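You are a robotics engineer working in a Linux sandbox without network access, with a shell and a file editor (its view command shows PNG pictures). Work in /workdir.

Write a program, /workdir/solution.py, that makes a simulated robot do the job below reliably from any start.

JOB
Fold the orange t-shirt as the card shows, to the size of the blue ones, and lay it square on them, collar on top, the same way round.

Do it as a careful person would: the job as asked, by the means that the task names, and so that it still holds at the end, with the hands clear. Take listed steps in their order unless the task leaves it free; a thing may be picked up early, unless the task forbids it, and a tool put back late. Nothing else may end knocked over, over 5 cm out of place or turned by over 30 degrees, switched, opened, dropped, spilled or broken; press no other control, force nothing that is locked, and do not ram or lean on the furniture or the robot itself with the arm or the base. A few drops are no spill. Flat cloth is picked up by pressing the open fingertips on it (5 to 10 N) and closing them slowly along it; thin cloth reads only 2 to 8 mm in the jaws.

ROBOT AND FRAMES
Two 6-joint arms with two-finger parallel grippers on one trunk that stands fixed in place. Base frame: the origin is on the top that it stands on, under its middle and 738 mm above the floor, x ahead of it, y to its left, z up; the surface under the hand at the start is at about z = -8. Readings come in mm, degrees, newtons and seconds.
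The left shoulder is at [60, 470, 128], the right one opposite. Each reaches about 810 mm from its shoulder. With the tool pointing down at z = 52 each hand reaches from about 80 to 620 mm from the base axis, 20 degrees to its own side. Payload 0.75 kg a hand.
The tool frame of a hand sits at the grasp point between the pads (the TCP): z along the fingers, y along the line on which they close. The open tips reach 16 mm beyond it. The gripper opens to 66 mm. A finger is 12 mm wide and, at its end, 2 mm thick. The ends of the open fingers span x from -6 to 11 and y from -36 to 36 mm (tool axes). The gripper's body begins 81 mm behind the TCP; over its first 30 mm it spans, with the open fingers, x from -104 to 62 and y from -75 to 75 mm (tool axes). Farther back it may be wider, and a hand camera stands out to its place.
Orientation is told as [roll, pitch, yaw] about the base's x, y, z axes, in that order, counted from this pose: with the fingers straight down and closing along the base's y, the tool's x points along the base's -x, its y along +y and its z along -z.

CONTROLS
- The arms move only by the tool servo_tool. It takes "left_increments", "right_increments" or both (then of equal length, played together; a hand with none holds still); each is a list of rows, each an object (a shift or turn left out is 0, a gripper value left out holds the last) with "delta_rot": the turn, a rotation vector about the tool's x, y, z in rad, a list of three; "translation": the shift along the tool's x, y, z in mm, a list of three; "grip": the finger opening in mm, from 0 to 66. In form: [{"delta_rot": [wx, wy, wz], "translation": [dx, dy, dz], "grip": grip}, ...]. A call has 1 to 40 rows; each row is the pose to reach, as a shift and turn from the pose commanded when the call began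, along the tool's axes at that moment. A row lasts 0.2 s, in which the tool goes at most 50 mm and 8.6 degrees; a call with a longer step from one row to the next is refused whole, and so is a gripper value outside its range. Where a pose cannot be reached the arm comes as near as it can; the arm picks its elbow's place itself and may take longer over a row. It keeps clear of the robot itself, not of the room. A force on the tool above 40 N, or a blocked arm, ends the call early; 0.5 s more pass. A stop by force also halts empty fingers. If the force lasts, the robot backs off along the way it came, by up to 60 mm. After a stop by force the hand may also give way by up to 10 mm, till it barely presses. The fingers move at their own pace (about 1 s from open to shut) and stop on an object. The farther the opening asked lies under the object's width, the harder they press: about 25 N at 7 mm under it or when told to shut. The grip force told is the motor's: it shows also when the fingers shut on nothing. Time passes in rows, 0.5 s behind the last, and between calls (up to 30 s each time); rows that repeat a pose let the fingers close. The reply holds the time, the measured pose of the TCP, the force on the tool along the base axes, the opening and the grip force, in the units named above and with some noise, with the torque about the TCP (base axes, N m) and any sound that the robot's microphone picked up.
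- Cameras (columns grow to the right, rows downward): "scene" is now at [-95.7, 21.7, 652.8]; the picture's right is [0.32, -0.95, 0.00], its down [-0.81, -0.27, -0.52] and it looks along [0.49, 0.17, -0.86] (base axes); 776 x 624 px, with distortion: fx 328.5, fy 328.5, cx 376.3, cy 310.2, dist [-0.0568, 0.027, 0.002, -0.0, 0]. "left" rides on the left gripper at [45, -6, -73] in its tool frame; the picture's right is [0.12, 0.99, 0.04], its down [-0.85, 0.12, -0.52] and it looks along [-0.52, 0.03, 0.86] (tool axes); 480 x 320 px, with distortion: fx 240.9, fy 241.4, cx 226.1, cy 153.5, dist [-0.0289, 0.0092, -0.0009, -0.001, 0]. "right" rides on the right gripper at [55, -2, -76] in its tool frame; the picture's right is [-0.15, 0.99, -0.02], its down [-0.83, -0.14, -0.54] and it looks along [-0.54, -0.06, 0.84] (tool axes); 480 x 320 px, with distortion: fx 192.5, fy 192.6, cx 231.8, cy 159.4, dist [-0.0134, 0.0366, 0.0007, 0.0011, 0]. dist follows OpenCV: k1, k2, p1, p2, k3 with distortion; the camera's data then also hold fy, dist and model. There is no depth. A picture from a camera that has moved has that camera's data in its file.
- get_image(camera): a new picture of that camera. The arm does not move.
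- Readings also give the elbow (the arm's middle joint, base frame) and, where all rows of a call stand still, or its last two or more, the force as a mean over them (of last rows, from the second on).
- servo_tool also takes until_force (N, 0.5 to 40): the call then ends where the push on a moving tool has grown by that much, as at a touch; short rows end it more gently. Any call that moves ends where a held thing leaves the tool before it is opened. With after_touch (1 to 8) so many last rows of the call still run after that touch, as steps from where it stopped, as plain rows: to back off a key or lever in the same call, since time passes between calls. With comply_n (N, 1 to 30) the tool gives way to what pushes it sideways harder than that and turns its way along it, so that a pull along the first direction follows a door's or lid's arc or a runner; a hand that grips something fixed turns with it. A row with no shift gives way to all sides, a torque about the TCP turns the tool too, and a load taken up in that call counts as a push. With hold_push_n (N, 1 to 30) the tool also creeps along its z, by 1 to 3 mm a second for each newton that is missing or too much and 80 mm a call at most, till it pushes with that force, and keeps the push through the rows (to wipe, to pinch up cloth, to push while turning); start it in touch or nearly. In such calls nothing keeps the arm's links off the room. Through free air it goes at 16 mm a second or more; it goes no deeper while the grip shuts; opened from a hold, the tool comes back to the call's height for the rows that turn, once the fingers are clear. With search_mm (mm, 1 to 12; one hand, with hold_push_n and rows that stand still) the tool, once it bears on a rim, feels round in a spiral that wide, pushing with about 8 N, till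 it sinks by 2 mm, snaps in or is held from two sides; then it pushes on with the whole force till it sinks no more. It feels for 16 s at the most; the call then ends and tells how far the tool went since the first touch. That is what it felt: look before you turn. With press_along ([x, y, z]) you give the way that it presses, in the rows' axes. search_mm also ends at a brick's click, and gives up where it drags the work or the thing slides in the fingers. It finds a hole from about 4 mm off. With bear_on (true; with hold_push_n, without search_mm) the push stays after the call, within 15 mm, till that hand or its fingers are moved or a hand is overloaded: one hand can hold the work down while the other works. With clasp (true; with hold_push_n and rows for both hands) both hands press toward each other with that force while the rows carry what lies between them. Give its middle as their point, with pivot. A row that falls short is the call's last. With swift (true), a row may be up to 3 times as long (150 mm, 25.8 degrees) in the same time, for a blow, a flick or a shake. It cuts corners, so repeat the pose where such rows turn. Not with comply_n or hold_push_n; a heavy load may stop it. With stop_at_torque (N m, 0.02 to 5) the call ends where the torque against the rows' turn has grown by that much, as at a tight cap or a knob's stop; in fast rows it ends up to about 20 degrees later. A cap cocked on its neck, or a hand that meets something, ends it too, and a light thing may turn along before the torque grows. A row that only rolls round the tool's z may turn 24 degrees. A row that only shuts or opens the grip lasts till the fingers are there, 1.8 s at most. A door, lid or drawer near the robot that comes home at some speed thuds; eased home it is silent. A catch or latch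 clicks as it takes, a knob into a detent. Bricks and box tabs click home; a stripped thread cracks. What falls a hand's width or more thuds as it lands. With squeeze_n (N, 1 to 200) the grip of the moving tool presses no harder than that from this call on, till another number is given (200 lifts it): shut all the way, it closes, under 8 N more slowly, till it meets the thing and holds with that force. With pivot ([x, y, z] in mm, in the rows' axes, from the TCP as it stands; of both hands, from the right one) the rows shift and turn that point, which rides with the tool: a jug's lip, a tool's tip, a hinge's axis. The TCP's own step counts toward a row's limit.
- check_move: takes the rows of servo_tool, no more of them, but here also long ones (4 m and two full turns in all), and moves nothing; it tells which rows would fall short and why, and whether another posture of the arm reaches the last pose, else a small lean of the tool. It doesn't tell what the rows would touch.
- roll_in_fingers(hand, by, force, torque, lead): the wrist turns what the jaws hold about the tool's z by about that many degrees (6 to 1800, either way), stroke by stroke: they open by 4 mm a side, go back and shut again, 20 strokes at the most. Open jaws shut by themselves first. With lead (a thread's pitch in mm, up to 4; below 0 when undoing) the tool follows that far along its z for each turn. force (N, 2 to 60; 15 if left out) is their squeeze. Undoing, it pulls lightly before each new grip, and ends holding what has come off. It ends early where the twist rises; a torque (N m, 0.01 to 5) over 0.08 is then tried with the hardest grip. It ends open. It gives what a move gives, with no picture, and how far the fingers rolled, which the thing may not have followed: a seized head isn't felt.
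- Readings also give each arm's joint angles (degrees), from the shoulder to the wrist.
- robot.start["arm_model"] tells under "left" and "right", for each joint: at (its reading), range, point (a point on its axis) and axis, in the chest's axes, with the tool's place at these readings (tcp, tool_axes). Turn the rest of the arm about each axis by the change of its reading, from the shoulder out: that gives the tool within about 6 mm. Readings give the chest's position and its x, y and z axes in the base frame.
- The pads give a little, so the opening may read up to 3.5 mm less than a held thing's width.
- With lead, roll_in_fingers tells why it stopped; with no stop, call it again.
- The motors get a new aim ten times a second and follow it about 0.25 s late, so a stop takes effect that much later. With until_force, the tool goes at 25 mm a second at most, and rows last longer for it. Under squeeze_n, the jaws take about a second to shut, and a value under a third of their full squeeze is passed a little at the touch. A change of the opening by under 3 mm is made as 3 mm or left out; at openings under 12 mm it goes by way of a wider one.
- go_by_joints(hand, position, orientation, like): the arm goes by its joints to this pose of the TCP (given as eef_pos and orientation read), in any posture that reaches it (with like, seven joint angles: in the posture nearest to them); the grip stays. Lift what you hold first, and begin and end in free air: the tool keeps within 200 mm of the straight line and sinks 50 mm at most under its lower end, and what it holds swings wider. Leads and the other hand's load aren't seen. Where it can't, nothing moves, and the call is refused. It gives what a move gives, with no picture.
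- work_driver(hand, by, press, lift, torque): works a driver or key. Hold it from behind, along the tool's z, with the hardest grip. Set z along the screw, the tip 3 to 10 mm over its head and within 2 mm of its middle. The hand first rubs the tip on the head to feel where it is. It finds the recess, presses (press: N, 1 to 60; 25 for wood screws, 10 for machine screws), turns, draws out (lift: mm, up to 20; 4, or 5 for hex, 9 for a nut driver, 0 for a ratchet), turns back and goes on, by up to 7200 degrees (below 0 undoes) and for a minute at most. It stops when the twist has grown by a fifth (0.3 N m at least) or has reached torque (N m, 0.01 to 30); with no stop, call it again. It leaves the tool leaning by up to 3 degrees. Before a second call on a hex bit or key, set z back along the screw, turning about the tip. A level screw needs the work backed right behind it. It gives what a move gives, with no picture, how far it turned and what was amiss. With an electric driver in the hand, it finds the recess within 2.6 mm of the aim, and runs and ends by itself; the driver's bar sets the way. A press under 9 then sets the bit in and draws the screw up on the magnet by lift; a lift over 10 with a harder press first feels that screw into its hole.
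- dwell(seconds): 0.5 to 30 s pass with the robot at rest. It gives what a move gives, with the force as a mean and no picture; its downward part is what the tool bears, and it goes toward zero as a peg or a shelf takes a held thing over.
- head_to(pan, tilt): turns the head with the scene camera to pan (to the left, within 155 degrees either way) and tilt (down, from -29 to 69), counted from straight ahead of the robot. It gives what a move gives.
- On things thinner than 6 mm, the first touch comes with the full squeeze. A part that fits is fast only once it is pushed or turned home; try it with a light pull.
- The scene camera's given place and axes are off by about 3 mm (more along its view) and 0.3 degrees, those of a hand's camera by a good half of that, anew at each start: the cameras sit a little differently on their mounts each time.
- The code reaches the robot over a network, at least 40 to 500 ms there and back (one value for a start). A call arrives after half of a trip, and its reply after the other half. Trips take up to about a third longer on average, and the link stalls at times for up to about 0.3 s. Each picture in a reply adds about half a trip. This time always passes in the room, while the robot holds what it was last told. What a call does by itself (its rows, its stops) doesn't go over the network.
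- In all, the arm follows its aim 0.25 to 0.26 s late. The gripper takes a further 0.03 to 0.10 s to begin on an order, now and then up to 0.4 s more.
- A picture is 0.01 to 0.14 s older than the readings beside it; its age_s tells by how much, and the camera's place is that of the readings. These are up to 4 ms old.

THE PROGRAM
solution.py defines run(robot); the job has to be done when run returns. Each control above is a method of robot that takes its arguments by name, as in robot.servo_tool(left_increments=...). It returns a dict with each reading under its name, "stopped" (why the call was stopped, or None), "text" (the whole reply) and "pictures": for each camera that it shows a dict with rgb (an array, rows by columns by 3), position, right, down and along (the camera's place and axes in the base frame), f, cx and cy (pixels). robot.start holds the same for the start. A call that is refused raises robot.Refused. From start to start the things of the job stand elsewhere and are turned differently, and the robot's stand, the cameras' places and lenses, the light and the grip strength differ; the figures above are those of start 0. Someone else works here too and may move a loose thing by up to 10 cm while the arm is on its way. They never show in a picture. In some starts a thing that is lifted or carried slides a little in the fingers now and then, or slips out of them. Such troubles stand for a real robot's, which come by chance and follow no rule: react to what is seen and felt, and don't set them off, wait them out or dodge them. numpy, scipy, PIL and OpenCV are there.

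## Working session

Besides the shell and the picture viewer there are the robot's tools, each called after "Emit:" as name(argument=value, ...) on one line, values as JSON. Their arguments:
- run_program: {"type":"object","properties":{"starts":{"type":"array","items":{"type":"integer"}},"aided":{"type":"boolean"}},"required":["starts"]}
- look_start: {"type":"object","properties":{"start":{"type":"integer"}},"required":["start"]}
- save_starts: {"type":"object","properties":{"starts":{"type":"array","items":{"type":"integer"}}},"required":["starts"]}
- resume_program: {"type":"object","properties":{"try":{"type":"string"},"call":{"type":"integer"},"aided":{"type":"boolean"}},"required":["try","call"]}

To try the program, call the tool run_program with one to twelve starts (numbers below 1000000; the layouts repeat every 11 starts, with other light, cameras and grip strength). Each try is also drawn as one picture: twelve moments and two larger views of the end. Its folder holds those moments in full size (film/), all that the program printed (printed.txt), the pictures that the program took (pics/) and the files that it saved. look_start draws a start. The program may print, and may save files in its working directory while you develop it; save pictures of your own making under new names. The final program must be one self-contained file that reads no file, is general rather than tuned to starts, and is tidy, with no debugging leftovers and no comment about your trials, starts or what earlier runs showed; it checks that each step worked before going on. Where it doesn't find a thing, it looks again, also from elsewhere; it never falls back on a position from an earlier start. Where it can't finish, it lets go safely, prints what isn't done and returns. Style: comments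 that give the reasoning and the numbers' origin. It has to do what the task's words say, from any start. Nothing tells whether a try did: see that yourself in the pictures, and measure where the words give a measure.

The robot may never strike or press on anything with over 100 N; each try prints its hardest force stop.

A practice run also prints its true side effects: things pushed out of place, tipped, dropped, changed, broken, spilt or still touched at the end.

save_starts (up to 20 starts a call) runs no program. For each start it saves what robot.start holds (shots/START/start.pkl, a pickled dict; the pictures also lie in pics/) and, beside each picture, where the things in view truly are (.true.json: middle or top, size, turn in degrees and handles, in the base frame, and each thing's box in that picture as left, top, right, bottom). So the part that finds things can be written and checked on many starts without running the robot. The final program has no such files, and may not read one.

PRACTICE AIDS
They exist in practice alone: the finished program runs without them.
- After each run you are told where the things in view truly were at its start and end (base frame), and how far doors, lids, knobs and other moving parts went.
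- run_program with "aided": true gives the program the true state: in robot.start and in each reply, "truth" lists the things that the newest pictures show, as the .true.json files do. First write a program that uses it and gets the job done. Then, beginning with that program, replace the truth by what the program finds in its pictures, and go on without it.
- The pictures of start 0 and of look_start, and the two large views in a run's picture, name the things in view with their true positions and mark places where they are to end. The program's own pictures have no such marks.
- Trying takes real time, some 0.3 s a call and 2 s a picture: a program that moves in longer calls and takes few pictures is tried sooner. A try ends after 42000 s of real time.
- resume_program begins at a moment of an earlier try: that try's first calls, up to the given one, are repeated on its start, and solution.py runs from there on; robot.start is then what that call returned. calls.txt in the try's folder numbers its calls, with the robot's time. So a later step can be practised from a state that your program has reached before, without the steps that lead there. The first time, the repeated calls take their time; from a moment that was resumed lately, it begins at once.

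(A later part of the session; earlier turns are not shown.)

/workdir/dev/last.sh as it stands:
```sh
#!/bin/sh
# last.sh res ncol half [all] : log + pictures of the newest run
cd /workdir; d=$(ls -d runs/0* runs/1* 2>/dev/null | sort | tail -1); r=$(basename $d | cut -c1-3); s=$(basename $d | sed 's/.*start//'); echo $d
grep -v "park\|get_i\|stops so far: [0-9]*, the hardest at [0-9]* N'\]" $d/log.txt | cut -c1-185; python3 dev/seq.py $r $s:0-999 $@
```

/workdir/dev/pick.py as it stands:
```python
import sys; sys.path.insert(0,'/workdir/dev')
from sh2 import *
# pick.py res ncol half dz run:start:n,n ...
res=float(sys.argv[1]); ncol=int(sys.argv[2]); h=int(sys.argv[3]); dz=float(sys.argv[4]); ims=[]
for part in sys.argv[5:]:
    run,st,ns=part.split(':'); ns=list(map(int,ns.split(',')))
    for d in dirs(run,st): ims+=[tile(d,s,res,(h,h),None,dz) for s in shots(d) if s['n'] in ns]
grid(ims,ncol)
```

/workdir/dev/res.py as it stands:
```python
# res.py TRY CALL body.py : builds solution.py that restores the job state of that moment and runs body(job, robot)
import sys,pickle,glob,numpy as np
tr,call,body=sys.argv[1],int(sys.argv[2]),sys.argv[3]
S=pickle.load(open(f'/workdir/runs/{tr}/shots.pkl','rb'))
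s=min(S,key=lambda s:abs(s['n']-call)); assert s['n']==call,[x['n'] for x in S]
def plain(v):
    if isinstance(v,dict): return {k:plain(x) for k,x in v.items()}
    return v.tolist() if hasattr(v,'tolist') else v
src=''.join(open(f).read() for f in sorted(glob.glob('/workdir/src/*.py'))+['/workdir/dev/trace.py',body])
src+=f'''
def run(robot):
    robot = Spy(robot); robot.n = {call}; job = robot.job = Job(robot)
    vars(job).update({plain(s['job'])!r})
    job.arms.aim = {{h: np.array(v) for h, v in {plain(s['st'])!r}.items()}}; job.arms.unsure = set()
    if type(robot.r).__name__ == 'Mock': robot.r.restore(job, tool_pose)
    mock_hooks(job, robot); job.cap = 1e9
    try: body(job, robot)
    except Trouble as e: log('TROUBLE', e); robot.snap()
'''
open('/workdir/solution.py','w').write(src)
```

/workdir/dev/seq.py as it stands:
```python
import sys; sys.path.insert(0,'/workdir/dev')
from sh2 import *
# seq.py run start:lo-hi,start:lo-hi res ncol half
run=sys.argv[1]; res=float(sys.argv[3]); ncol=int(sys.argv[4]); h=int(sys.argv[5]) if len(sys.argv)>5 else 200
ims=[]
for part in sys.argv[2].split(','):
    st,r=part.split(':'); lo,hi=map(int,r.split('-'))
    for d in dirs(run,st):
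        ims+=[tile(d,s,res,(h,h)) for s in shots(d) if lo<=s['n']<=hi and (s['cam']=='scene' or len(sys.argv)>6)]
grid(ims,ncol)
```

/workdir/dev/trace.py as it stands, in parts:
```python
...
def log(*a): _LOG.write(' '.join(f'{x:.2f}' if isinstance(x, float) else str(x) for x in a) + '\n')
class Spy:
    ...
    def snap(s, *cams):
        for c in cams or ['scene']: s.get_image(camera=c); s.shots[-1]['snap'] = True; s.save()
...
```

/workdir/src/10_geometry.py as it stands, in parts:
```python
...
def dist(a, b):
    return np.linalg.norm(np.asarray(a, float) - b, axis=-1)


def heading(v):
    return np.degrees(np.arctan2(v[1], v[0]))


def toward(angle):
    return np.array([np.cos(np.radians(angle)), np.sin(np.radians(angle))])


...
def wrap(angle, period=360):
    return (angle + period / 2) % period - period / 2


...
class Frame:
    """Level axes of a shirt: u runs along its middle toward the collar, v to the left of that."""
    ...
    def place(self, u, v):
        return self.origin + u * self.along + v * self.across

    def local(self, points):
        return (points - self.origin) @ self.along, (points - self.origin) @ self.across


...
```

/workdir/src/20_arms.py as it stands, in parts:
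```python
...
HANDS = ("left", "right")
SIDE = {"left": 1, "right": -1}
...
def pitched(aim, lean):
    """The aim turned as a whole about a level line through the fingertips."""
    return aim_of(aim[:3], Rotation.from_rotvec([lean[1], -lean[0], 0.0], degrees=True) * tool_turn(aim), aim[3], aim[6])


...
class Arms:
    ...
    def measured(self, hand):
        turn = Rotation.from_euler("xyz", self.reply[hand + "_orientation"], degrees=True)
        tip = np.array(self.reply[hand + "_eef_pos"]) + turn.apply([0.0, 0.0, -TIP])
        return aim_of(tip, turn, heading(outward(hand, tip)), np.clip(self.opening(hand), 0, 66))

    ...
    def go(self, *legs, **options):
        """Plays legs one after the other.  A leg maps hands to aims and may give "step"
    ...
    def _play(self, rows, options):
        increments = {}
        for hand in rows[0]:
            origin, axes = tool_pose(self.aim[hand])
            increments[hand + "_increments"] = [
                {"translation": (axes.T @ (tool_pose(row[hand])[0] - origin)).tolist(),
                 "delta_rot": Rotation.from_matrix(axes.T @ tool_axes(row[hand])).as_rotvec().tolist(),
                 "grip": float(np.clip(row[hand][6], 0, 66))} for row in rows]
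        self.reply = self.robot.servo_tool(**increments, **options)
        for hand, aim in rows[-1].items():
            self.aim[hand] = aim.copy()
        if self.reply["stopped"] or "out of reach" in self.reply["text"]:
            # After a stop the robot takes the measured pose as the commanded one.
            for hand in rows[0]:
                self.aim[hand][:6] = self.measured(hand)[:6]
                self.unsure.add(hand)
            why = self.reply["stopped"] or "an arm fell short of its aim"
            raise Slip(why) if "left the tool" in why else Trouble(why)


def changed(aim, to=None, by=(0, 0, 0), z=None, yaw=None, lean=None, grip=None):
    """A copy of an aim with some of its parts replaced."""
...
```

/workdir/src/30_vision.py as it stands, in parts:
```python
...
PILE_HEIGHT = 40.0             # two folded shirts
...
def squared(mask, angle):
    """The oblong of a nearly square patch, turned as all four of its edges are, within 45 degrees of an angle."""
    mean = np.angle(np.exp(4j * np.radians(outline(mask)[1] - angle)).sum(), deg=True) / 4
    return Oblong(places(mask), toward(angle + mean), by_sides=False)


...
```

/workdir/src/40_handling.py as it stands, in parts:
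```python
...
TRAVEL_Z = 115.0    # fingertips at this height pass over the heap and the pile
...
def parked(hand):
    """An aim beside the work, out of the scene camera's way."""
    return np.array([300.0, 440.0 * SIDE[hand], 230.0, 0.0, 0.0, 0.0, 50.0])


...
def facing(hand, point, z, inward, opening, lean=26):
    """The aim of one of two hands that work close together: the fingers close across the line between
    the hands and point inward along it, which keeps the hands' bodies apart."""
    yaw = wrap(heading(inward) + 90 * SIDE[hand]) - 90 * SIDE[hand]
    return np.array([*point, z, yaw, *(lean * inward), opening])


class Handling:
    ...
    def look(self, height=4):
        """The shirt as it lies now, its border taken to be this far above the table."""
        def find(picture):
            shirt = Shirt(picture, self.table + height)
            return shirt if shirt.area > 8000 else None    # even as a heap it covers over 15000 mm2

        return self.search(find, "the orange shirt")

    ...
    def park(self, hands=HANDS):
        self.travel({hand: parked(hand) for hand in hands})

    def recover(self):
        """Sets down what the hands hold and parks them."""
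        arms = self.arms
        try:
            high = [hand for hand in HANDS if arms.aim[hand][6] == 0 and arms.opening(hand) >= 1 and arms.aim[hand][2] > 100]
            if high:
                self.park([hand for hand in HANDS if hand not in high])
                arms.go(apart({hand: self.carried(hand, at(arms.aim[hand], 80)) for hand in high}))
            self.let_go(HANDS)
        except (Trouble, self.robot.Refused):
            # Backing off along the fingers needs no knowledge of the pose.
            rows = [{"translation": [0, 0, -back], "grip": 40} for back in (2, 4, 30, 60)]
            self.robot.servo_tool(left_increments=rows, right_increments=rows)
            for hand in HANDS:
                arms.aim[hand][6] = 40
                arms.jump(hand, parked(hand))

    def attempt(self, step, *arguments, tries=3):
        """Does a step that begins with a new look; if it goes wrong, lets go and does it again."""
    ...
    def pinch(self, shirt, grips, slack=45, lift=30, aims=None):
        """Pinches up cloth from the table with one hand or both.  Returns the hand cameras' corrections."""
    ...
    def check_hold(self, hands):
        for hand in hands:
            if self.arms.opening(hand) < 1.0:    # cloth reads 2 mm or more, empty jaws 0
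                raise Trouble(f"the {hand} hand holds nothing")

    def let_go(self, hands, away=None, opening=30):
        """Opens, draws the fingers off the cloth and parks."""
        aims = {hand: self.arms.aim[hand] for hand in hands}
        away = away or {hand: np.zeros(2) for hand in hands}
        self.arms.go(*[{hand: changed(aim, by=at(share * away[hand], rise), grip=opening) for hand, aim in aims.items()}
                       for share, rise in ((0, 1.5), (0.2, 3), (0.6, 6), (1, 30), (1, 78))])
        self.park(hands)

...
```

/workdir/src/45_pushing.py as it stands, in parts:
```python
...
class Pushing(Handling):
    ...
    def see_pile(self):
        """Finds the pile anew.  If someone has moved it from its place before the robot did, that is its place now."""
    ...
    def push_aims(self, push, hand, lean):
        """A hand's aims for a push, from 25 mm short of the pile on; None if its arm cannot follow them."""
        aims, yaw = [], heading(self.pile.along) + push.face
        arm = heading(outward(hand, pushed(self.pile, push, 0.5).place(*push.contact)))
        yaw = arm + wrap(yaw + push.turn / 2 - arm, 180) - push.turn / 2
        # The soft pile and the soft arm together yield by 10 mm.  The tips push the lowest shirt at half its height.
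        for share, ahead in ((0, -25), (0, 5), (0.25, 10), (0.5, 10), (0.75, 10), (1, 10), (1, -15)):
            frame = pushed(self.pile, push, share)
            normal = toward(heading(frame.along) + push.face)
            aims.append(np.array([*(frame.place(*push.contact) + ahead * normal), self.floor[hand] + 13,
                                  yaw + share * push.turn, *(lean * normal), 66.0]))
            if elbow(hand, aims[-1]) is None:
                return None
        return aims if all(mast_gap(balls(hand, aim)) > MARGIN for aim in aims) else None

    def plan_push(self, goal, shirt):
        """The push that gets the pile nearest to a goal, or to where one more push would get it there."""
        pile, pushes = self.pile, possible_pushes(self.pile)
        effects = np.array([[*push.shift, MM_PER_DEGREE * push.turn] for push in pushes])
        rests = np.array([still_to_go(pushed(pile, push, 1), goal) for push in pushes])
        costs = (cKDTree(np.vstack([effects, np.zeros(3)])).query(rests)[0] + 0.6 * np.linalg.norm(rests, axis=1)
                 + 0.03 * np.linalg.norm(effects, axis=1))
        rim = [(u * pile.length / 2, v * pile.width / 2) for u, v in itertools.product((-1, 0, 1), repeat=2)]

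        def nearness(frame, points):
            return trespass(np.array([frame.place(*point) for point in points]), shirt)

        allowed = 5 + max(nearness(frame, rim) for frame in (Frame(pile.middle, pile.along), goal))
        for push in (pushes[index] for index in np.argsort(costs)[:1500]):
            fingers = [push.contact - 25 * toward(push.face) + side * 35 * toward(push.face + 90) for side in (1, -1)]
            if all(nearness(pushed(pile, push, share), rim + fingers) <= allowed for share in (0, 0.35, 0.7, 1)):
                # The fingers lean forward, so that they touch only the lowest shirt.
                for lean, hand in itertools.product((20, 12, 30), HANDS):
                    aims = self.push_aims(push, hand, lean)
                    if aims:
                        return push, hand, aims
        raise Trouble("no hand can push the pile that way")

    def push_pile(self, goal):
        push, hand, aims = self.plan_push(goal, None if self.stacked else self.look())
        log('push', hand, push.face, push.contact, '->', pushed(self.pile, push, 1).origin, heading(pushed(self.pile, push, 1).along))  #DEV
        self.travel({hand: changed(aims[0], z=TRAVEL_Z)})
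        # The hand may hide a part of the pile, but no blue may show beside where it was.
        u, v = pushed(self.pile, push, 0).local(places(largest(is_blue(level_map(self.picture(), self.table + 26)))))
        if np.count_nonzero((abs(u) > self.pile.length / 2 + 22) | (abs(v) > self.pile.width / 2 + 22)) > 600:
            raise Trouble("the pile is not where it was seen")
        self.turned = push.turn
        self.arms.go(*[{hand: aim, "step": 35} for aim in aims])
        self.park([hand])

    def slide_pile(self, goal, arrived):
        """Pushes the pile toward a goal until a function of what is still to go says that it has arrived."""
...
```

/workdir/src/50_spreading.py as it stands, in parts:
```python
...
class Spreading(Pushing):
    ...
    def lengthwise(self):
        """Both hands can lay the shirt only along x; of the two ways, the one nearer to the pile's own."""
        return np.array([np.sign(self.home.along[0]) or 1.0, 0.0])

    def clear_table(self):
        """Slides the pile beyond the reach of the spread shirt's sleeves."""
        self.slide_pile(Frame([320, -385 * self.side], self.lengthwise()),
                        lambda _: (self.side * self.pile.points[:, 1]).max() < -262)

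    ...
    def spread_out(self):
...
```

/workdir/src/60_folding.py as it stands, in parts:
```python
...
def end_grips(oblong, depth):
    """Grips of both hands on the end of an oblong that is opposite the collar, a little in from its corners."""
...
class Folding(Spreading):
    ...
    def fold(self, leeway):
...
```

```bash
cd /workdir; for r in 015 017 019 026 027; do echo == $r; grep -v "stops so far: [0-9]*, the hardest at [0-9]* N'\]" runs/${r}_start6/log.txt | cut -c1-230 | tail -n 32; done
```

```text
== 015
   note [ 1. -2.] [100.6 -62.2]
96 t=172.1 r=230 servo body.fold_hem_up.pinch | l [ 110.6 46.9 -0.3 -106.2 -4.4 -30.9 3. ] g5 F[ 3 -8 -2] | r [119.7 -55.8 5.2 104.7 -3.2 32.1 2.5] g11 F[ 2 10 3]
97 t=None r=232 get_i body.fold_hem_up
98 t=None r=235 get_i body.fold_hem_up
99 t=175.1 r=260 servo body.fold_hem_up | l [ 210. 55.8 180.9 -105.8 -1.1 -26.6 2.6] g5 F[-5 7 -2] | r [205.9 -67.4 183.3 104.3 0. 26.8 2.5] g11 F[-4 -8 -3]
100 t=None r=262 get_i body.fold_hem_up [[204, -65, 182], [231, 3, 189], [363, 60, 15], [348, 28, 23], [445, 1, -3]] open 0.31 top 197.0
collar [434.2  48.6] (np.float64(343.3366068492094), np.float64(59.536055046606656))
101 t=178.1 r=290 servo body.fold_hem_up | l [ 415.4 62.2 17.6 -105.6 -16.6 -24.8 2.8] g4 F[-11 8 2] | r [413.4 -54.1 15.8 104. -14.4 27. 2.3] g11 F[-12 -8 3]
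102 t=None r=293 get_i body.fold_hem_up [[407, -51, 21], [423, 32, 10], [374, 59, 5], [361, 31, 13], [445, 0, -2]] open 0.26 top 40.0
103 t=179.9 r=309 servo body.fold_hem_up.let_go | l [ 445.1 61.7 77.7 -105.2 -17.1 -24. 25.8] g0 F[ 1 0 -6] | r [440.7 -56.5 76.4 103.6 -15.1 26.1 26.3] g0 F[ 1 1 -6]
104 t=184.1 r=315 servo fold_hem_up.let_go.park | l [301. 436.4 226.4 -0.3 -1. 0.1 49.8] g0 F[ 9 -2 3] | r [ 301.1 -440.2 227.5 0.2 -0.7 -0.1 50.9] g0 F[6 2 0]
105 t=None r=316 get_i body [[440, -43, 21], [424, 30, 8], [375, 58, 7], [360, 30, 14], [446, 0, -3]] open 0.26 top 40.0
packet 181.54 208.68 -4.36
106 t=187.9 r=318 servo turn_over.pinch.hover | l [437.6 45.4 35.6 -94.2 -7.2 -22.9 55.8] g0 F[ 1 -1 4] | r [424.8 -79.6 37.2 85.5 -3. 31.6 56.9] g0 F[2 1 4]
107 t=None r=319 get_i turn_over.pinch.correction
   note [-1. 12.] [438.3  43. ]
108 t=None r=319 get_i turn_over.pinch.correction
   note [ 5. -5.] [425.9 -76.9]
109 t=191.2 r=352 servo body.turn_over.pinch | l [414. 56.3 0.3 -93.3 -6.5 -23.9 7.9] g20 F[ 3 -2 4] | r [410. -78.9 4.3 84.7 -1.9 32.7 3.7] g33 F[11 6 4]
110 t=None r=355 get_i body.turn_over [[434, -34, 35], [419, 39, 16], [380, 52, 3], [368, 25, 13], [425, 11, 8]] open 0.22 top 46.0
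111 t=None r=359 get_i body.turn_over
112 t=None r=362 get_i body.turn_over
113 t=194.0 r=393 servo body.turn_over | l [395.1 60.6 195.6 -94.5 5.3 -19.4 7.1] g17 F[ 2 -3 -5] | r [390.8 -78.5 199.3 85.8 4.8 18. 3.6] g32 F[ 2 2 -6]
114 t=None r=396 get_i body.turn_over [[288, 122, 66], [392, 42, 209], [395, 58, 152], [384, 25, 137], [400, 13, 201]] open 0.13 top 223.0
115 t=196.0 r=416 servo body.turn_over | l [304.4 66.9 102.6 -94.3 28.1 -24.7 7. ] g17 F[ 5 -13 -2] | r [301. -73.9 104.5 85.6 29.5 20.6 3.5] g33 F[ 5 14 -2]
116 t=None r=419 get_i body.turn_over [[352, 139, 10], [299, 51, 112], [326, 61, 43], [314, 23, 34], [310, 20, 109]] open 0.17 top 126.0
117 t=198.1 r=445 servo body.turn_over | l [199.3 74.5 12.6 -94.9 42.3 -22.2 7.3] g19 F[ 3 -2 6] | r [193.1 -66. 12.6 86.2 36. 23.9 3.5] g32 F[-1 4 3]
118 t=None r=448 get_i body.turn_over [[321, 152, 7], [191, 62, 15], [252, 72, 10], [264, 34, 9], [202, 32, 18]] open 0.24 top 41.0
119 t=200.1 r=466 servo body.turn_over.let_go | l [158.6 84.6 75.9 -95.2 42.1 -20.4 40.3] g0 F[ 1 -1 -7] | r [154.2 -69.9 75.8 86.3 35.8 22. 40.5] g0 F[ 0 0 -7]
120 t=203.3 r=469 servo turn_over.let_go.park | r [ 297.4 -436.8 226.9 0.2 -0.7 0.1 49.5] g0 F[-7 -1 -6]
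121 t=205.9 r=471 go_by let_go.park.jump | l [299.3 439.7 221.9 -0.1 -1.4 0.7 40.3] g0 F[ 2 -1 -6]
122 t=None r=472 get_i body [[321, 152, 7], [188, 64, 14], [254, 74, 11], [266, 34, 8], [176, 42, 11]] open 0.26 top 39.0
== 017
106 t=None r=1 get_i body [[440, -43, 21], [424, 30, 8], [375, 58, 7], [360, 30, 14], [446, 0, -3]] open 0.26 top 40.0
107 t=188.3 r=4 servo body.pinch.hover | l [435.3 58.8 35.6 -89.8 -5.3 -23.4 55.8] g0 F[ 1 -1 3] | r [433.9 -55.8 37.3 89.9 -5.2 31.5 56.9] g0 F[2 1 4]
108 t=191.2 r=33 servo body.pinch | l [414.3 57.3 -1.7 -88.7 -5. -24.1 5.5] g18 F[ 6 -4 2] | r [410.6 -47.3 8. 88.5 -3.9 32.8 6.6] g19 F[4 2 7]
109 t=193.4 r=64 servo body | l [409.7 61. 195.6 -89.8 6.2 -25. 5. ] g18 F[ 2 -3 -6] | r [403.4 -49.5 196.8 89.8 7.8 24.9 6. ] g20 F[ 2 1 -7]
110 t=None r=66 get_i body [[406, -38, 217], [410, 27, 200], [396, 59, 151], [384, 36, 120], [414, 1, 201]] open 0.08 top 224.0
TROUBLE the hands would be in each other's way
111 t=None r=70 get_i [[405, -37, 218], [410, 27, 200], [400, 59, 151], [391, 36, 119], [414, 1, 202]] open 0.08 top 224.0
== 019
GAP 6.90 76.24
112 t=196.9 r=43 servo body | l [224.9 59.9 12.5 -98.5 34.9 -24.3 5. ] g18 F[ 1 -2 3] | r [222.5 -51. 12.3 98.5 35. 26.1 5.8] g20 F[1 4 4]
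113 t=None r=46 get_i body [[219, -36, 32], [225, 27, 13], [290, 59, 4], [348, 20, 0], [230, 4, 22]] open 0.23 top 47.0
114 t=None r=50 get_i body
GAP 4.81 37.71
115 t=198.9 r=68 servo body.let_go | l [185.8 66.2 74.1 -99.3 34.6 -22.5 40. ] g0 F[ 1 0 -7] | r [184.4 -57.2 74.4 99. 35.5 24.2 39.8] g0 F[ 1 0 -7]
GAP 4.81 37.71
116 t=202.6 r=71 servo body.let_go.park | l [297.4 438.7 226.7 -0.3 -0.8 -0.1 49. ] g0 F[-6 -1 -6] | r [ 297.3 -440.2 223.7 0.4 -0.7 -0.2 48.8] g0 F[-8 1 -7]
117 t=None r=72 get_i body [[208, -34, 22], [222, 25, 12], [291, 59, 4], [348, 20, 0], [222, -1, 17]] open 0.25 top 43.0
== 026
106 t=None r=1 get_i body [[440, -43, 21], [424, 30, 8], [375, 58, 7], [360, 30, 14], [446, 0, -3]] open 0.26 top 40.0
grips [array([267.7,  64.4]), array([271.8, -75.2])]
107 t=188.3 r=5 servo body.pinch.hover | l [245.3 66.7 38.5 -90. 4.9 -24.3 46.8] g0 F[ 1 -1 3] | r [249.6 -77.4 39.7 89.7 4.9 24.5 44.9] g0 F[1 2 4]
108 t=191.1 r=41 servo body.pinch | l [265.2 63. 0.4 -90.5 4.7 -24.8 5.7] g18 F[-1 1 1] | r [262. -67.3 6.9 90.4 4.6 25.1 4. ] g12 F[-3 -2 5]
109 t=None r=44 get_i body [[440, -46, 20], [425, 31, 9], [376, 58, 6], [361, 31, 15], [446, -1, -3]] open 0.24 top 42.0
110 t=193.6 r=72 servo body | l [297.3 67.9 210.1 -90. -1.2 -23.2 5.5] g17 F[ 1 -2 -5] | r [296.1 -70. 213.2 90.1 -1.5 23.4 3.4] g20 F[ 0 0 -7]
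111 t=None r=75 get_i body [[343, -67, 30], [321, 56, 30], [302, 64, 76], [308, 35, 86], [290, 9, 5]] open 0.09 top 232.0
112 t=None r=78 get_i body
113 t=197.1 r=115 servo body | l [467.4 67.3 5.1 -83.2 -26.5 -27.8 5.2] g19 F[-15 9 3] | r [467.5 -70.2 8.1 83.4 -27.7 26.6 3.4] g20 F[-15 -8 3]
114 t=None r=118 get_i body [[348, -86, -3], [328, 69, 0], [328, 62, 26], [348, 26, 8], [292, 5, 0]] open 0.27 top 41.0
115 t=199.2 r=134 servo body.let_go | l [507.6 68.7 62.7 -82.4 -18. -35.4 30.2] g0 F[ 6 -4 -5] | r [507.2 -75.8 62.9 82. -19.4 33.9 30.4] g0 F[ 1 0 -7]
116 t=202.4 r=137 servo body.let_go.park | l [301.3 437.5 226.6 -0.3 -0.7 -0.3 50.2] g0 F[ 8 -2 3] | r [ 302. -437.8 226. 0.4 -0.8 0.2 50.4] g0 F[8 0 4]
117 t=None r=138 get_i body [[348, -86, -3], [328, 69, 0], [327, 62, 25], [347, 26, 8], [290, 6, -2]] open 0.28 top 41.0
== 027
181 t=334.5 r=673 servo slide_pile.push_pile.travel | r [322.5 -57.1 105.8 90. -0.9 28.7 64.4] g0 F[-8 -9 0]
182 t=None r=674 get_i body.slide_pile.push_pile [[288, 0, -3], [260, 176, 9], [248, 205, 0], [257, 18, 33], [216, 76, 38]] open 0.34 top 60.0
183 t=336.9 r=683 servo body.slide_pile.push_pile | r [333.6 -12.1 2.8 87.1 0.5 29.4 64.5] g1 F[ 9 13 0]
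   TEXT ['stopped in row 8 (right hand): the force on the tool passed its limit at 40 N (the readings are from after the stop); the commanded pose is now the measured one']
TROUBLE push_pile stopped in row 8 (right hand): the force on the tool passed its limit at 40 N (the readings are from after the stop); the commanded pose is now the measured one
184 t=338.5 r=698 servo slide_pile.recover.let_go | l [310.6 436. 297.5 -0.5 -4.1 0.2 29.8] g0 F[-6 0 -7] | r [331.5 -21.6 70.9 86. -0. 28.3 27.7] g0 F[ 0 0 -6]
185 t=341.8 r=705 servo let_go.park.travel | l [306.9 436.5 222.2 -0.4 -4.6 0.2 48.4] g0 F[8 0 5] | r [ 294.4 -443.5 225.1 -0.6 -1. 1. 50.2] g0 F[ 2 0 -5]
186 t=342.7 r=706 go_by park.travel.jump | r [ 296.1 -440.9 224.7 -0.2 -1. -0.1 50.2] g0 F[-7 -2 -6]
187 t=None r=707 get_i slide_pile.see_pile.search [[287, 0, -3], [260, 176, 9], [248, 205, 0], [257, 18, 33], [216, 76, 38]] open 0.34 top 60.0
pile [318.2  86.7] -179.19 228.08 222.50
push right 270 [-22.2 114. ] -> [288.  284.4] 168.59
188 t=347.2 r=711 servo slide_pile.push_pile.travel | r [341.5 -54.3 107.5 90.7 -1.2 28.8 66. ] g0 F[-4 -5 0]
189 t=None r=712 get_i body.slide_pile.push_pile [[287, 0, -3], [260, 176, 9], [248, 205, 0], [257, 18, 33], [216, 76, 38]] open 0.34 top 60.0
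190 t=350.0 r=724 servo body.slide_pile.push_pile | r [336.8 32.8 2.7 85. 1.8 28.9 65.9] g0 F[ 8 12 -1]
   TEXT ['stopped in row 10 (right hand): the force on the tool passed its limit at 40 N (the readings are from after the stop); the commanded pose is now the measured one']
TROUBLE push_pile stopped in row 10 (right hand): the force on the tool passed its limit at 40 N (the readings are from after the stop); the commanded pose is now the measured one
191 t=351.6 r=741 servo slide_pile.recover.let_go | l [311.6 434.9 298.2 -0.4 -4.3 0.3 30.4] g0 F[-7 2 -6] | r [335.3 25.9 68. 84. 1.1 27.8 33.9] g0 F[ 1 0 -6]
192 t=355.2 r=749 servo let_go.park.travel | l [308.3 436.1 222.3 -0.4 -5.1 0.3 50. ] g0 F[ 8 -1 4] | r [ 295.4 -444. 227. -0.5 -0.6 1. 51.2] g0 F[ 4 2 -1]
193 t=356.1 r=749 go_by park.travel.jump | r [ 297. -440.7 224.7 -0. -1.1 0.1 51.2] g0 F[-7 -2 -7]
194 t=None r=750 get_i slide_pile.see_pile.search [[286, 34, -3], [263, 209, 9], [251, 236, -2], [255, 54, 33], [215, 113, 38]] open 0.35 top 60.0
pile [319.  120.3] -178.33 232.16 223.30
push right 270 [-31.7 116.1] -> [282.5 301.7] 159.05
195 t=360.7 r=754 servo slide_pile.push_pile.travel | r [352.9 -23.2 105.5 91.4 -1.5 28.7 66. ] g0 F[-9 -9 -1]
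196 t=None r=755 get_i body.slide_pile.push_pile [[286, 34, -3], [263, 209, 9], [251, 236, -2], [255, 54, 33], [215, 113, 38]] open 0.35 top 60.0
197 t=362.9 r=759 servo body.slide_pile.push_pile | r [362.6 -2.1 2.5 89.7 -0.5 29. 66. ] g0 F[10 12 0]
   TEXT ['stopped in row 7 (right hand): the force on the tool passed its limit at 40 N (the readings are from after the stop); the commanded pose is now the measured one']
TROUBLE push_pile stopped in row 7 (right hand): the force on the tool passed its limit at 40 N (the readings are from after the stop); the commanded pose is now the measured one
198 t=365.3 r=767 servo slide_pile.recover.let_go | l [314.7 435. 298.3 -0.5 -5.2 0.3 29. ] g0 F[-8 0 -8] | r [359.9 -8.7 67.4 88.6 -1.4 27.9 29.6] g0 F[ 1 1 -8]
199 t=369.1 r=770 servo let_go.park.travel | l [310.3 436. 221.4 -0.3 -5.6 0.4 51. ] g0 F[5 0 2] | r [ 296.1 -438.9 228.1 -0.5 -0.9 0.9 51.1] g0 F[ 4 1 -2]
200 t=369.9 r=770 go_by park.travel.jump | r [ 297.7 -440.6 227.3 0. -0.6 -0.1 51.1] g0 F[-5 0 -1]
TROUBLE the pile does not get to where it is pushed
201 t=None r=771 get_i [[286, 34, -3], [263, 209, 9], [251, 236, -2], [255, 54, 33], [215, 113, 38]] open 0.35 top 60.0
```

```bash
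cd /workdir; cat dev/sh2.py; python3 dev/seq.py 026 6:0-999 1.5 4 160 all
```

```text
# usage: sh2.py RUN starts res ncol selector   selector: python expr on (S, k, s) list -> indexes
import sys; sys.path.insert(0,'/workdir/dev')
from util import *
def dirs(run,starts):
    ds=sorted(sum([glob.glob(f'/workdir/runs/{r}_*') for r in run.split(',')],[]),key=lambda d:(int(d.split('start')[1].split('_')[0]),d))
    return [d for d in ds if starts=='all' or d.split('start')[1].split('_')[0] in starts.split(',')]
def air(s): return any(v[2]>60 and v[-1]<1 for v in s['st'].values())
def tile(d,s,res,half=(280,280),cen=None,dz=4):
    p=load(s)
    if s['cam']!='scene':
        k=2*half[1]/res/480; im=cv2.resize(p['rgb'],None,fx=k,fy=k,interpolation=cv2.INTER_AREA)
    elif air(s) and s.get('snap'):
        c=project(p,np.mean([v[:3]-[0,0,min(v[2]/2,130)] for v in s['st'].values() if v[-1]<1],0)); r=int(half[1]*.62)
        im=cv2.resize(cv2.getRectSubPix(p['rgb'],(2*r,int(2*r*half[0]/half[1])),(float(c[0]),float(c[1]))),(int(2*half[1]/res),int(2*half[0]/res)),interpolation=cv2.INTER_CUBIC)
    else:
        c=cen if cen is not None else (np.array(s['T']['centre']) if s.get('T') else s.get('cen',(320,0)))
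        if half[0]>=270: c=(320,c[1])
        im=topdown(p,s.get('z',-5)+dz,c[0]-half[0],c[0]+half[0],c[1]-half[1],c[1]+half[1],res); f=lambda q:(int((c[1]+half[1]-q[1])/res),int((c[0]+half[0]-q[0])/res))
        if s.get('T'):
            for q,col in zip(s['T']['own_corners']+[s['T']['neck']],[(255,0,0)]*2+[(0,200,0)]*2+[(0,0,255)]): cv2.circle(im,f(q),2,col,-1)
        for m in s.get('marks',[]):
            cv2.polylines(im,[np.array([f(q) for q in m],np.int32)],False,(0,255,255),1)
    return label(im,d.split('start')[1]+f" #{s.get('n','')} "+s['tag'][-18:]+(f" t{s['T']['top_z']-s['z']:.0f}" if s.get('T') else ''),.4)
```

View /workdir/pics/a.png

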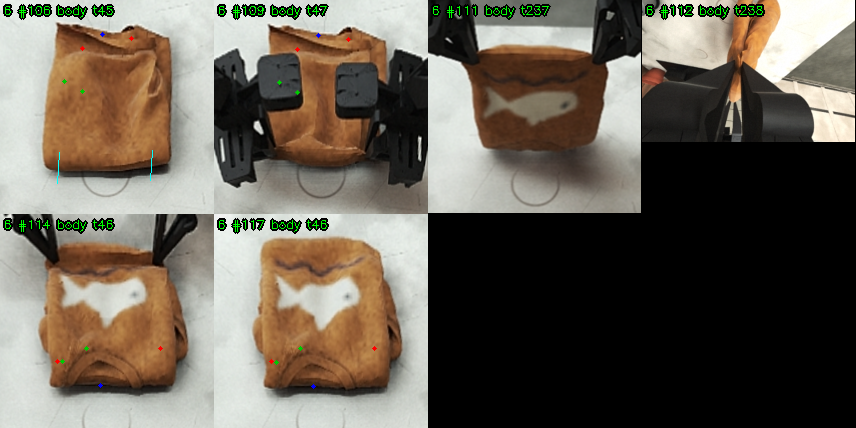

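```bash
cd /workdir; python3 dev/pick.py 0.8 3 150 14 017:6:106,110 019:6:113,114,117 026:6:117
```

```text
(no output)
```

View /workdir/pics/a.png

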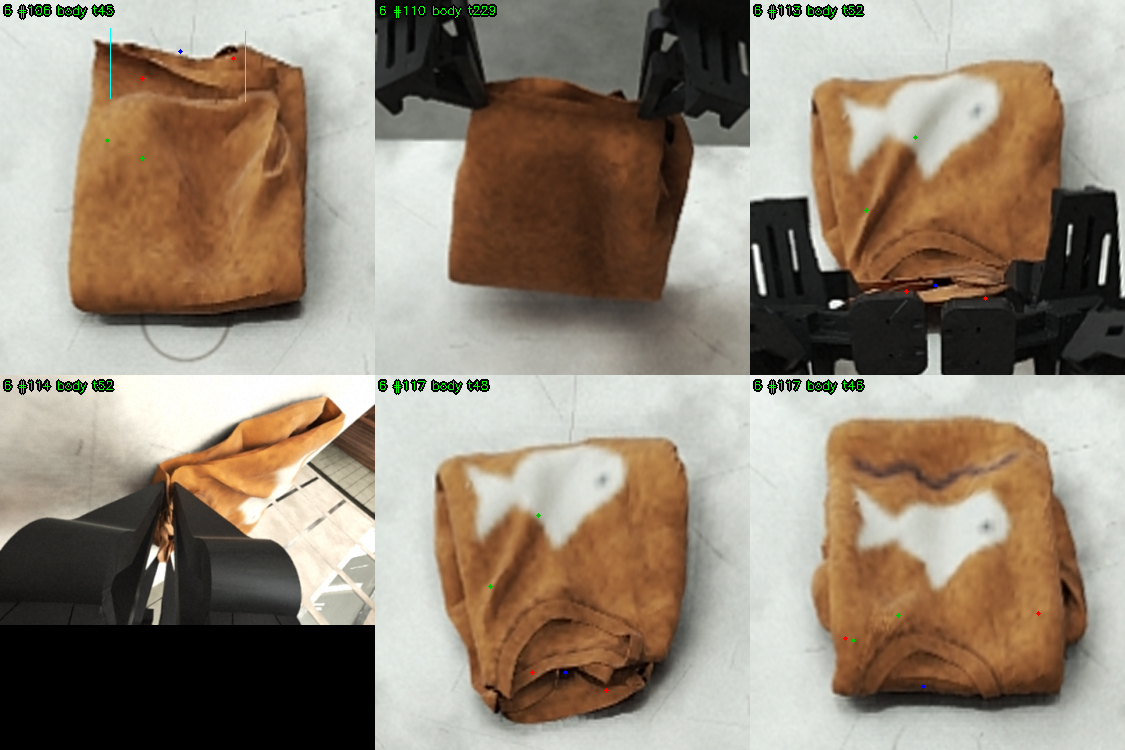

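View /workdir/start0/pics/000_scene.png

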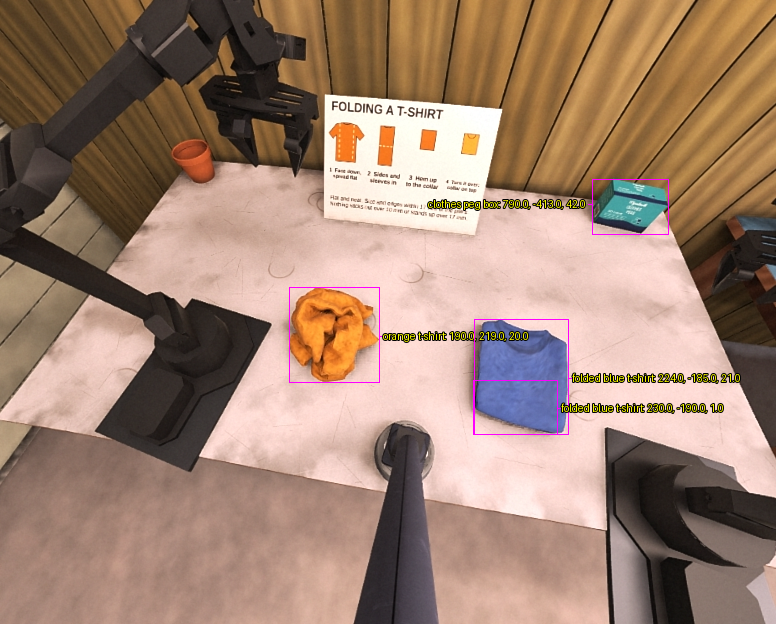

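```bash
cd /workdir; cp -r src dev/src_030; python3 - <<'EOF'
import re
def sub(f,a,b):
    s=open(f).read(); assert s.count(a)==1,(f,a,s.count(a)); open(f,'w').write(s.replace(a,b))
sub('src/20_arms.py','''            for hand in rows[0]:
                self.aim[hand][:6] = self.measured(hand)[:6]''','''            for hand in HANDS:
                self.aim[hand][:6] = self.measured(hand)[:6]''')
sub('src/40_handling.py','''            self.let_go(HANDS)
        except (Trouble''','''            self.let_go([hand for hand in HANDS if dist(arms.aim[hand][:3], parked(hand)[:3]) > 40])
            self.park()
        except (Trouble''')
sub('src/40_handling.py','''        aims = {hand: self.arms.aim[hand] for hand in hands}
        away =''','''        if not hands:
            return
        aims = {hand: self.arms.aim[hand] for hand in hands}
        away =''')
sub('src/45_pushing.py','''        # The soft pile and the soft arm together yield by 10 mm.  The tips push the lowest shirt at half its height.
''','''        # The tips push the lowest shirt at half its height; leaning fingers lie 0.2 mm a degree lower than they read.
        z = self.floor[hand] + 10 + 0.2 * lean
        # The soft pile and the soft arm together yield by 10 mm.
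''')
sub('src/45_pushing.py','''ahead * normal), self.floor[hand] + 13,
''','''ahead * normal), z,
''')
sub('src/45_pushing.py','''        self.arms.go(*[{hand: aim, "step": 35} for aim in aims])
''','''        sag = 5.0    # a tip that sinks onto the table jams, so the height is corrected on the way
        for index, aim in enumerate(aims[:-1]):
            self.arms.go({hand: changed(aim, by=[0, 0, sag]), "step": 35})
            sag = np.clip(sag + aim[2] - self.arms.measured(hand)[2], 2 if index else 5, 20)
        self.arms.go({hand: changed(aims[-1], by=[0, 0, sag + 8])}, {hand: changed(aims[-1], z=TRAVEL_Z)})
''')
sub('src/45_pushing.py','itertools.product((20, 12, 30), HANDS)','itertools.product((14, 22, 8, 30), HANDS)')
EOF
cat > src/70_stacking.py <<'EOF'
# ---------------------------------------------------------------------------
# Step 4 of the card: turn it over, onto the pile.  The packet and the pile are
# set collar to collar, and the packet is turned like the page of a book.
# ---------------------------------------------------------------------------

HINGE = np.array([308.0, 0.0])    # the middle of the stretch over which both hands can work side by side
HINGE_GAP = 12.0


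class Stacking(Folding):
    def slide_packet(self, angle, goal, wanted):
        """Slides the folded shirt, whose heading is about angle, to a place and a wanted heading.
        Four fingertips pin all its layers together, so that it keeps its shape."""
        packet = squared(self.look(14).mask, angle)
        turn = wrap(wanted - heading(packet.along))
        log('slide', packet.middle, heading(packet.along), packet.width, packet.length, '->', goal, wanted)  #DEV

        def leg(share, z, step):
            # In a turn the soft arms cut the corner, by about 14 mm each in 90 degrees.
            line, half = toward(90 + (share - 1 / 3) * turn), 60 + 14 * share * abs(turn) / 90
            middle = packet.middle + share * (goal - packet.middle)
            return {**{hand: facing(hand, middle + SIDE[hand] * half * line, self.floor[hand] + z, -SIDE[hand] * line, 60)
                       for hand in HANDS}, "step": step}

        self.arms.go(leg(0, 80, 48), *[leg(share, 9, 25) for share in np.linspace(0, 1, 7)], leg(1, 80, 40))
        self.park()

    def set_side_by_side(self):
        """Slides the packet and the pile collar to collar."""
        along = self.lengthwise()
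        reach = (self.pile.length + HINGE_GAP) / 2 * along
        if along[0] < 0:
            self.attempt(self.slide_packet, 0, HINGE + reach, 0)
        else:
            self.attempt(self.slide_packet, 0, HINGE + 0.3 * reach, 90, tries=1)
            self.attempt(self.slide_packet, 90, HINGE + reach, 180, tries=1)
        packet = squared(self.look(14).mask, heading(-along))
        self.slide_pile(Frame(packet.place(packet.length + HINGE_GAP + self.pile.length / 2, 0), -packet.along),
                        lambda rest: rest < 22)

    def holding(self, frame, spots, back, z, pitch=0, step=32):
        """A leg with the hands over their spots (u, v) in a frame, so much nearer to its collar and pointing toward that."""
        return {**{hand: pitched(facing(hand, frame.place(u + back, v), self.floor[hand] + z, -np.sign(v) * frame.across, 0),
                                 pitch * frame.along) for hand, (u, v) in spots.items()}, "step": step}

    def turn_over_onto_pile(self, H=95, depth=30):
        """The fold is carried low over the packet: the bend that runs along it keeps the side flaps shut."""
        arms, pile, shirt = self.arms, self.pile, self.look(14)
        packet = squared(shirt.mask, heading(-pile.along))
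        log('packet', packet.middle, heading(packet.along), packet.width, packet.length)  #DEV
        grips = end_grips(packet, depth)
        spots = {hand: packet.local(grip.point) for hand, grip in grips.items()}
        self.pinch(shirt, grips, lift=14, aims=self.holding(packet, spots, 0, 0))
        # 3 mm outward each keep the fold taut.
        spots = {hand: (u, v + 3 * np.sign(v)) for hand, (u, v) in spots.items()}
        arms.go(*[self.holding(packet, spots, *leg) for leg in ((20, 70), (80, H, -12), (180, H, -25))])
        self.check_hold(HANDS)
        self.robot.snap('scene', 'left')  #DEV
        spots = {hand: (u + (pile.length - packet.length) / 2, -v) for hand, (u, v) in spots.items()}
        self.stacked = True
        arms.go(self.holding(pile, spots, 90, H, 28))
        self.robot.snap('scene', 'left')  #DEV
        arms.go(self.holding(pile, spots, 15, H - 10, 30), self.holding(pile, spots, -5, PILE_HEIGHT + 20, 30))
        self.robot.snap('scene', 'left')  #DEV
        self.check_hold(HANDS)
        self.let_go(HANDS, away={hand: -25 * pile.along for hand in HANDS})

    def pat(self):
        """Presses the air out of the packet, from the collar to the fold."""
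        def leg(u, z):
            spots = {hand: (u, 56 * SIDE[hand] * np.sign(self.pile.along[0])) for hand in HANDS}
            aims = self.holding(self.pile, spots, 0, PILE_HEIGHT + z)
            return {**{hand: changed(aims[hand], grip=44) for hand in HANDS}, "step": 40 if z > 30 else 22}

        self.arms.go(leg(0.75 * self.pile.length, 80),
                     *[leg(share * self.pile.length, z) for share in (0.75, 0.5, 0.22) for z in (55, 4, 4, 55)])
        self.park()


class Job(Stacking):
    def work(self):
        self.attempt(self.survey)
        self.clear_table()
        self.spread_out()
        self.fold(20)
        self.set_side_by_side()
        self.attempt(self.turn_over_onto_pile, tries=1)
        self.look(54)
        self.slide_pile(self.home, lambda rest: rest < 28)
EOF
cat > dev/b8.py <<'EOF'
def body(job, robot):
    job.see_pile(); job.home = Frame(job.pile.middle, job.pile.along)
    if type(robot.r).__name__ == 'Mock': job.fold(100)
    job.set_side_by_side()
    job.attempt(job.turn_over_onto_pile, tries=1)
    job.look(54)
EOF
python3 dev/res.py 015_start6 105 dev/b8.py; python3 dev/runmock.py down 6; grep -h "^TROUBLE\|^GAP\|^size\|^slide\|^push\|^pile\|^packet\|turn_over" runs/mock_start6/log.txt | cut -c1-200
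```

```text
start 6 robot s 98 busy 20 real 6
pile [291.4 386.6] -178.98 179.08 226.95
size [319.3   5.1] -0.49 w 181.03 l 422.65 beyond 4.79 fill 0.98
size [412.7   4.2] 0.34 w 178.02 l 225.40 beyond 10.34 fill 0.99
slide [412.7   4.2] 0.34 178.02 225.40 -> [188.5   0. ] 0
pile [291.4 386.6] -178.98 179.08 226.95
push left 90 [ 28.5 -89.5] -> [408.8 121.4] -161.25
pile [408.  121.3] -161.20 179.30 231.81
push left 90 [-29.1 -89.6] -> [411.3  11.3] 178.63
pile [411.6  11.2] 179.19 176.05 230.84
162 t=81.8 r=4 get_i body.turn_over_onto_pile.search [[223, -63, -2], [247, 64, 23], [211, -8, -2], [192, 27, -2], [300, -3, -2]] open 0.5 top 27.0
packet [186.2   0.9] 0.64 177.05 224.46
163 t=85.0 r=4 servo turn_over_onto_pile.pinch.hover | l [ 81. 66.7 38.8 -89.4 5.3 -25.9 46. ] g0 F[0 0 4] | r [ 72. -63.5 39.8 90.6 4.7 26.1 46. ] g0 F[0 0 4]
164 t=85.2 r=4 get_i turn_over_onto_pile.pinch.search [[223, -63, -2], [247, 64, 23], [211, -8, -2], [192, 27, -2], [300, -3, -2]] open 0.5 top 27.0
165 t=87.8 r=5 servo body.turn_over_onto_pile.pinch | l [103.9 66.2 6.5 -89.4 5.3 -25.9 4. ] g20 F[0 0 4] | r [ 95.1 -62.5 7.4 90.6 4.7 26.1 4. ] g20 F[0 0 4]
166 t=90.0 r=5 servo body.turn_over_onto_pile | l [283.7 68.8 89.8 -83.5 -22.9 -27.1 4. ] g20 F[0 0 4] | r [275.2 -61.1 90.8 84.8 -23.5 26.5 4. ] g20 F[0 0 4]
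167 t=90.2 r=5 get_i body.turn_over_onto_pile [[224, -61, -2], [247, 52, -2], [216, -9, -2], [189, 19, -2], [300, -3, -2]] open 0.5 top 95.0
168 t=90.4 r=5 get_i body.turn_over_onto_pile
169 t=91.8 r=5 servo body.turn_over_onto_pile | l [404.3 78.2 89.8 -84.2 -26.4 -26.6 4. ] g20 F[0 0 4] | r [412.4 -51.8 90.8 82.6 -25.6 27.4 4. ] g20 F[0 0 4]
170 t=92.0 r=5 get_i body.turn_over_onto_pile [[269, -43, -1], [261, 57, -2], [248, 17, -2], [308, -21, 2], [300, -3, -2]] open 0.5 top 95.0
171 t=92.2 r=5 get_i body.turn_over_onto_pile
172 t=93.4 r=5 servo body.turn_over_onto_pile | l [499.2 76.8 54.8 -83.7 -22.2 -32.1 4. ] g20 F[0 0 4] | r [507.4 -53.1 55.8 82.1 -17.2 37.1 4. ] g20 F[0 0 4]
173 t=93.6 r=5 get_i body.turn_over_onto_pile [[330, -28, 36], [331, 89, 36], [321, 29, 23], [356, -10, 36], [301, -3, -2]] open 0.5 top 60.0
174 t=93.8 r=5 get_i body.turn_over_onto_pile
175 t=95.2 r=5 servo body.turn_over_onto_pile.let_go | l [524. 79.6 132.8 -83.7 -13.1 -39.8 30. ] g0 F[0 0 4] | r [532.5 -56.6 133.8 82.1 -9.6 43.6 30. ] g0 F[0 0 4]
```

Emit:
resume_program(try="015_start6", call=105, aided=true)

```text
start 6: the program ran to its end; ended at 257 s after 58 calls; force stops 0; side effects: cp pile was pushed out of place; cp pile was pushed out of place; picture: runs/031_start6/film.png
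truly, at the start (base frame, mm): orange t-shirt middle [270.0, 3.0, 24.0], its own corners (two of the hem, then the upper outer ends) [[277.0, 54.0, -3.0], [289.0, -11.0, -4.0], [312.0, -75.0, -3.0], [217.0, 57.0, -3.0]], the middle of its top edge [270.0, -54.0, 17.0], 20% lying open; folded blue t-shirt middle [293.0, 385.0, 25.0]; folded blue t-shirt middle [287.0, 390.0, 5.0]
truly, at the end (base frame, mm): orange t-shirt middle [420.0, -14.0, 46.0], its own corners (two of the hem, then the upper outer ends) [[330.0, -55.0, 14.0], [346.0, 24.0, 47.0], [382.0, 53.0, 54.0], [399.0, 27.0, 49.0]], the middle of its top edge [331.0, -4.0, 21.0], 24% lying open
```

```bash
cd /workdir; sh dev/last.sh 1.1 5 150 all
```

```text
runs/031_start6
pile [298.5 392.7] -176.49 179.52 212.74
slide [340.1  -9. ] -2.89 181.32 209.26 -> [195.6   0. ] 0
108 t=190.3 r=31 servo body.set_side_by_side.slide_packet | l [191.5 66.7 62.7 -87.8 0.3 -24.2 58.8] g0 F[ 0 -1 -8] | r [195.9 -64.3 60.8 91.4 -1.4 24.2 59.9] g0 F[ 0 0 -8]
pile [298.4 392.7] -176.43 179.59 212.62
push left 90 [ 34.5 -89.8] -> [431.5 101.7] -176.43
113 t=197.9 r=43 servo slide_pile.push_pile.travel | l [256. 504.3 114.1 -86.5 0.7 -14. 64.8] g0 F[0 0 5]
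115 t=199.5 r=46 servo set_side_by_side.slide_pile.push_pile | l [257.3 505.9 12.9 -86.6 0.7 -14.1 64.8] g0 F[2 0 5]
116 t=200.3 r=48 servo set_side_by_side.slide_pile.push_pile | l [257.3 476.9 9.6 -86.6 -0.1 -14.2 64.8] g0 F[ 8 3 -2]
117 t=201.6 r=52 servo set_side_by_side.slide_pile.push_pile | l [286.6 400.5 7.1 -86.5 -0.1 -13.9 64.8] g0 F[-7 1 3]
118 t=202.8 r=55 servo set_side_by_side.slide_pile.push_pile | l [320.4 327.6 8.3 -86.3 -0.2 -13.8 64.8] g0 F[-7 4 1]
119 t=204.0 r=59 servo set_side_by_side.slide_pile.push_pile | l [355.5 255.4 5.8 -86.3 0.2 -13.7 64.8] g0 F[-7 6 0]
120 t=205.3 r=68 servo set_side_by_side.slide_pile.push_pile | l [389.2 182.2 5. -86.4 0.2 -13.5 64.7] g0 F[-8 6 1]
121 t=206.5 r=79 servo set_side_by_side.slide_pile.push_pile | l [384.6 205.7 99.3 -86.5 -1. -13. 64.8] g0 F[ 2 -1 -6]
pile [416.4 101.4] -177.85 171.18 215.65
push left 90 [-10.5 -85.6] -> [407.1  -8.2] -177.85
125 t=213.6 r=94 servo slide_pile.push_pile.travel | l [418.3 217.2 107.1 -87.5 -0.5 -12.8 64.8] g0 F[-9 4 -1]
127 t=215.1 r=97 servo set_side_by_side.slide_pile.push_pile | l [422.7 213.7 10.4 -87.7 0.2 -13.3 64.8] g0 F[ 2 -1 4]
128 t=215.9 r=99 servo set_side_by_side.slide_pile.push_pile | l [421.2 186.2 5. -87.8 -0.2 -13.2 64.8] g0 F[-8 6 1]
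129 t=216.8 r=104 servo set_side_by_side.slide_pile.push_pile | l [417.8 154.1 6.8 -87.9 -0.1 -13.2 64.7] g0 F[-9 7 1]
130 t=217.6 r=113 servo set_side_by_side.slide_pile.push_pile | l [416.4 125.8 8. -87.8 -0.1 -13.1 64.7] g0 F[-9 10 0]
131 t=218.4 r=122 servo set_side_by_side.slide_pile.push_pile | l [415.2 99.9 6.9 -87.8 -0.1 -13. 64.7] g0 F[-10 9 1]
132 t=219.3 r=131 servo set_side_by_side.slide_pile.push_pile | l [414.1 72.6 7. -87.8 -0.1 -13. 64.7] g0 F[-10 10 0]
133 t=220.5 r=143 servo set_side_by_side.slide_pile.push_pile | l [410.1 93.7 93.3 -87.7 -1.4 -12.4 64.8] g0 F[ 2 -1 -7]
pile [397.3  -8.8] 172.68 165.79 212.94
push left 180 [106.5  -1.8] -> [430.8 -19. ] -178.76
137 t=227.5 r=160 servo slide_pile.push_pile.travel | l [264.6 13.3 107.2 -7.5 13.3 -0.9 64.2] g0 F[-4 13 -3]
139 t=229.0 r=168 servo set_side_by_side.slide_pile.push_pile | l [265.8 12. 9.8 -7.4 13.5 -1.4 64.2] g0 F[ 0 -2 5]
140 t=229.8 r=182 servo set_side_by_side.slide_pile.push_pile | l [290.6 8.3 5.5 -7.9 13.6 -1.3 64.3] g0 F[-6 11 1]
141 t=230.7 r=195 servo set_side_by_side.slide_pile.push_pile | l [302.8 2.4 5.5 -6.2 13.5 -0.4 64.2] g0 F[-6 14 1]
142 t=231.5 r=205 servo set_side_by_side.slide_pile.push_pile | l [312.6 -2.9 7. -3.5 13.6 0.2 64.2] g0 F[-7 14 0]
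143 t=232.3 r=213 servo set_side_by_side.slide_pile.push_pile | l [320.6 -8.6 8.7 -1.5 13.6 0.6 64.2] g0 F[-6 14 0]
144 t=233.2 r=220 servo set_side_by_side.slide_pile.push_pile | l [329. -16.1 8.4 0.5 13.7 1.1 64.2] g0 F[-9 16 0]
145 t=234.4 r=227 servo set_side_by_side.slide_pile.push_pile | l [308.8 -16.9 89.1 0.9 13.3 2.7 64.2] g0 F[ 1 -3 -6]
pile [432.6  -7.6] 177.59 170.73 204.37
packet [196.  -29.5] -24.83 183.96 207.07
149 t=242.0 r=241 servo turn_over_onto_pile.pinch.hover | l [ 134.4 75.7 36.7 -115.1 -6.6 -25.2 45.2] g0 F[ 0 -1 4] | r [ 89. -59.2 38.6 64.9 15.5 20.8 47.9] g0 F[-1 3 4]
151 t=245.4 r=289 servo body.turn_over_onto_pile.pinch | l [ 151.3 67.5 1.2 -115.1 -6.9 -24.9 5.5] g21 F[ 0 -3 -1] | r [105.9 -65.4 5.7 66.1 15.3 21.8 6.7] g18 F[-1 5 2]
152 t=247.8 r=343 servo body.turn_over_onto_pile | l [ 312.7 -7.9 81.4 -109.1 -32.6 -13.6 5.2] g20 F[-13 12 -1] | r [ 266.4 -148.6 86.7 59.3 -9.9 33.3 6.1] g19 F[-7 -4 -1]
155 t=249.9 r=383 servo body.turn_over_onto_pile | l [414.2 63.5 69.7 -86.3 -29.1 -24.3 5.2] g19 F[ 14 -12 -2] | r [394.5 -80.1 83.1 80.2 -25.6 27.6 6. ] g19 F[-13 -7 -1]
158 t=251.8 r=423 servo body.turn_over_onto_pile | l [507.5 55.7 43.7 -85.7 -18.7 -35.3 5.1] g19 F[-20 10 0] | r [489.3 -81.4 47.4 80.3 -23.2 31.4 6.1] g20 F[7 5 3]
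161 t=253.9 r=455 servo body.turn_over_onto_pile.let_go | l [538.5 60. 105.7 -84.5 -9.8 -42.9 30.1] g0 F[ 19 -10 0] | r [520.3 -86.3 106.2 79.4 -16.3 37.3 30.1] g0 F[-2 0 -6]
```

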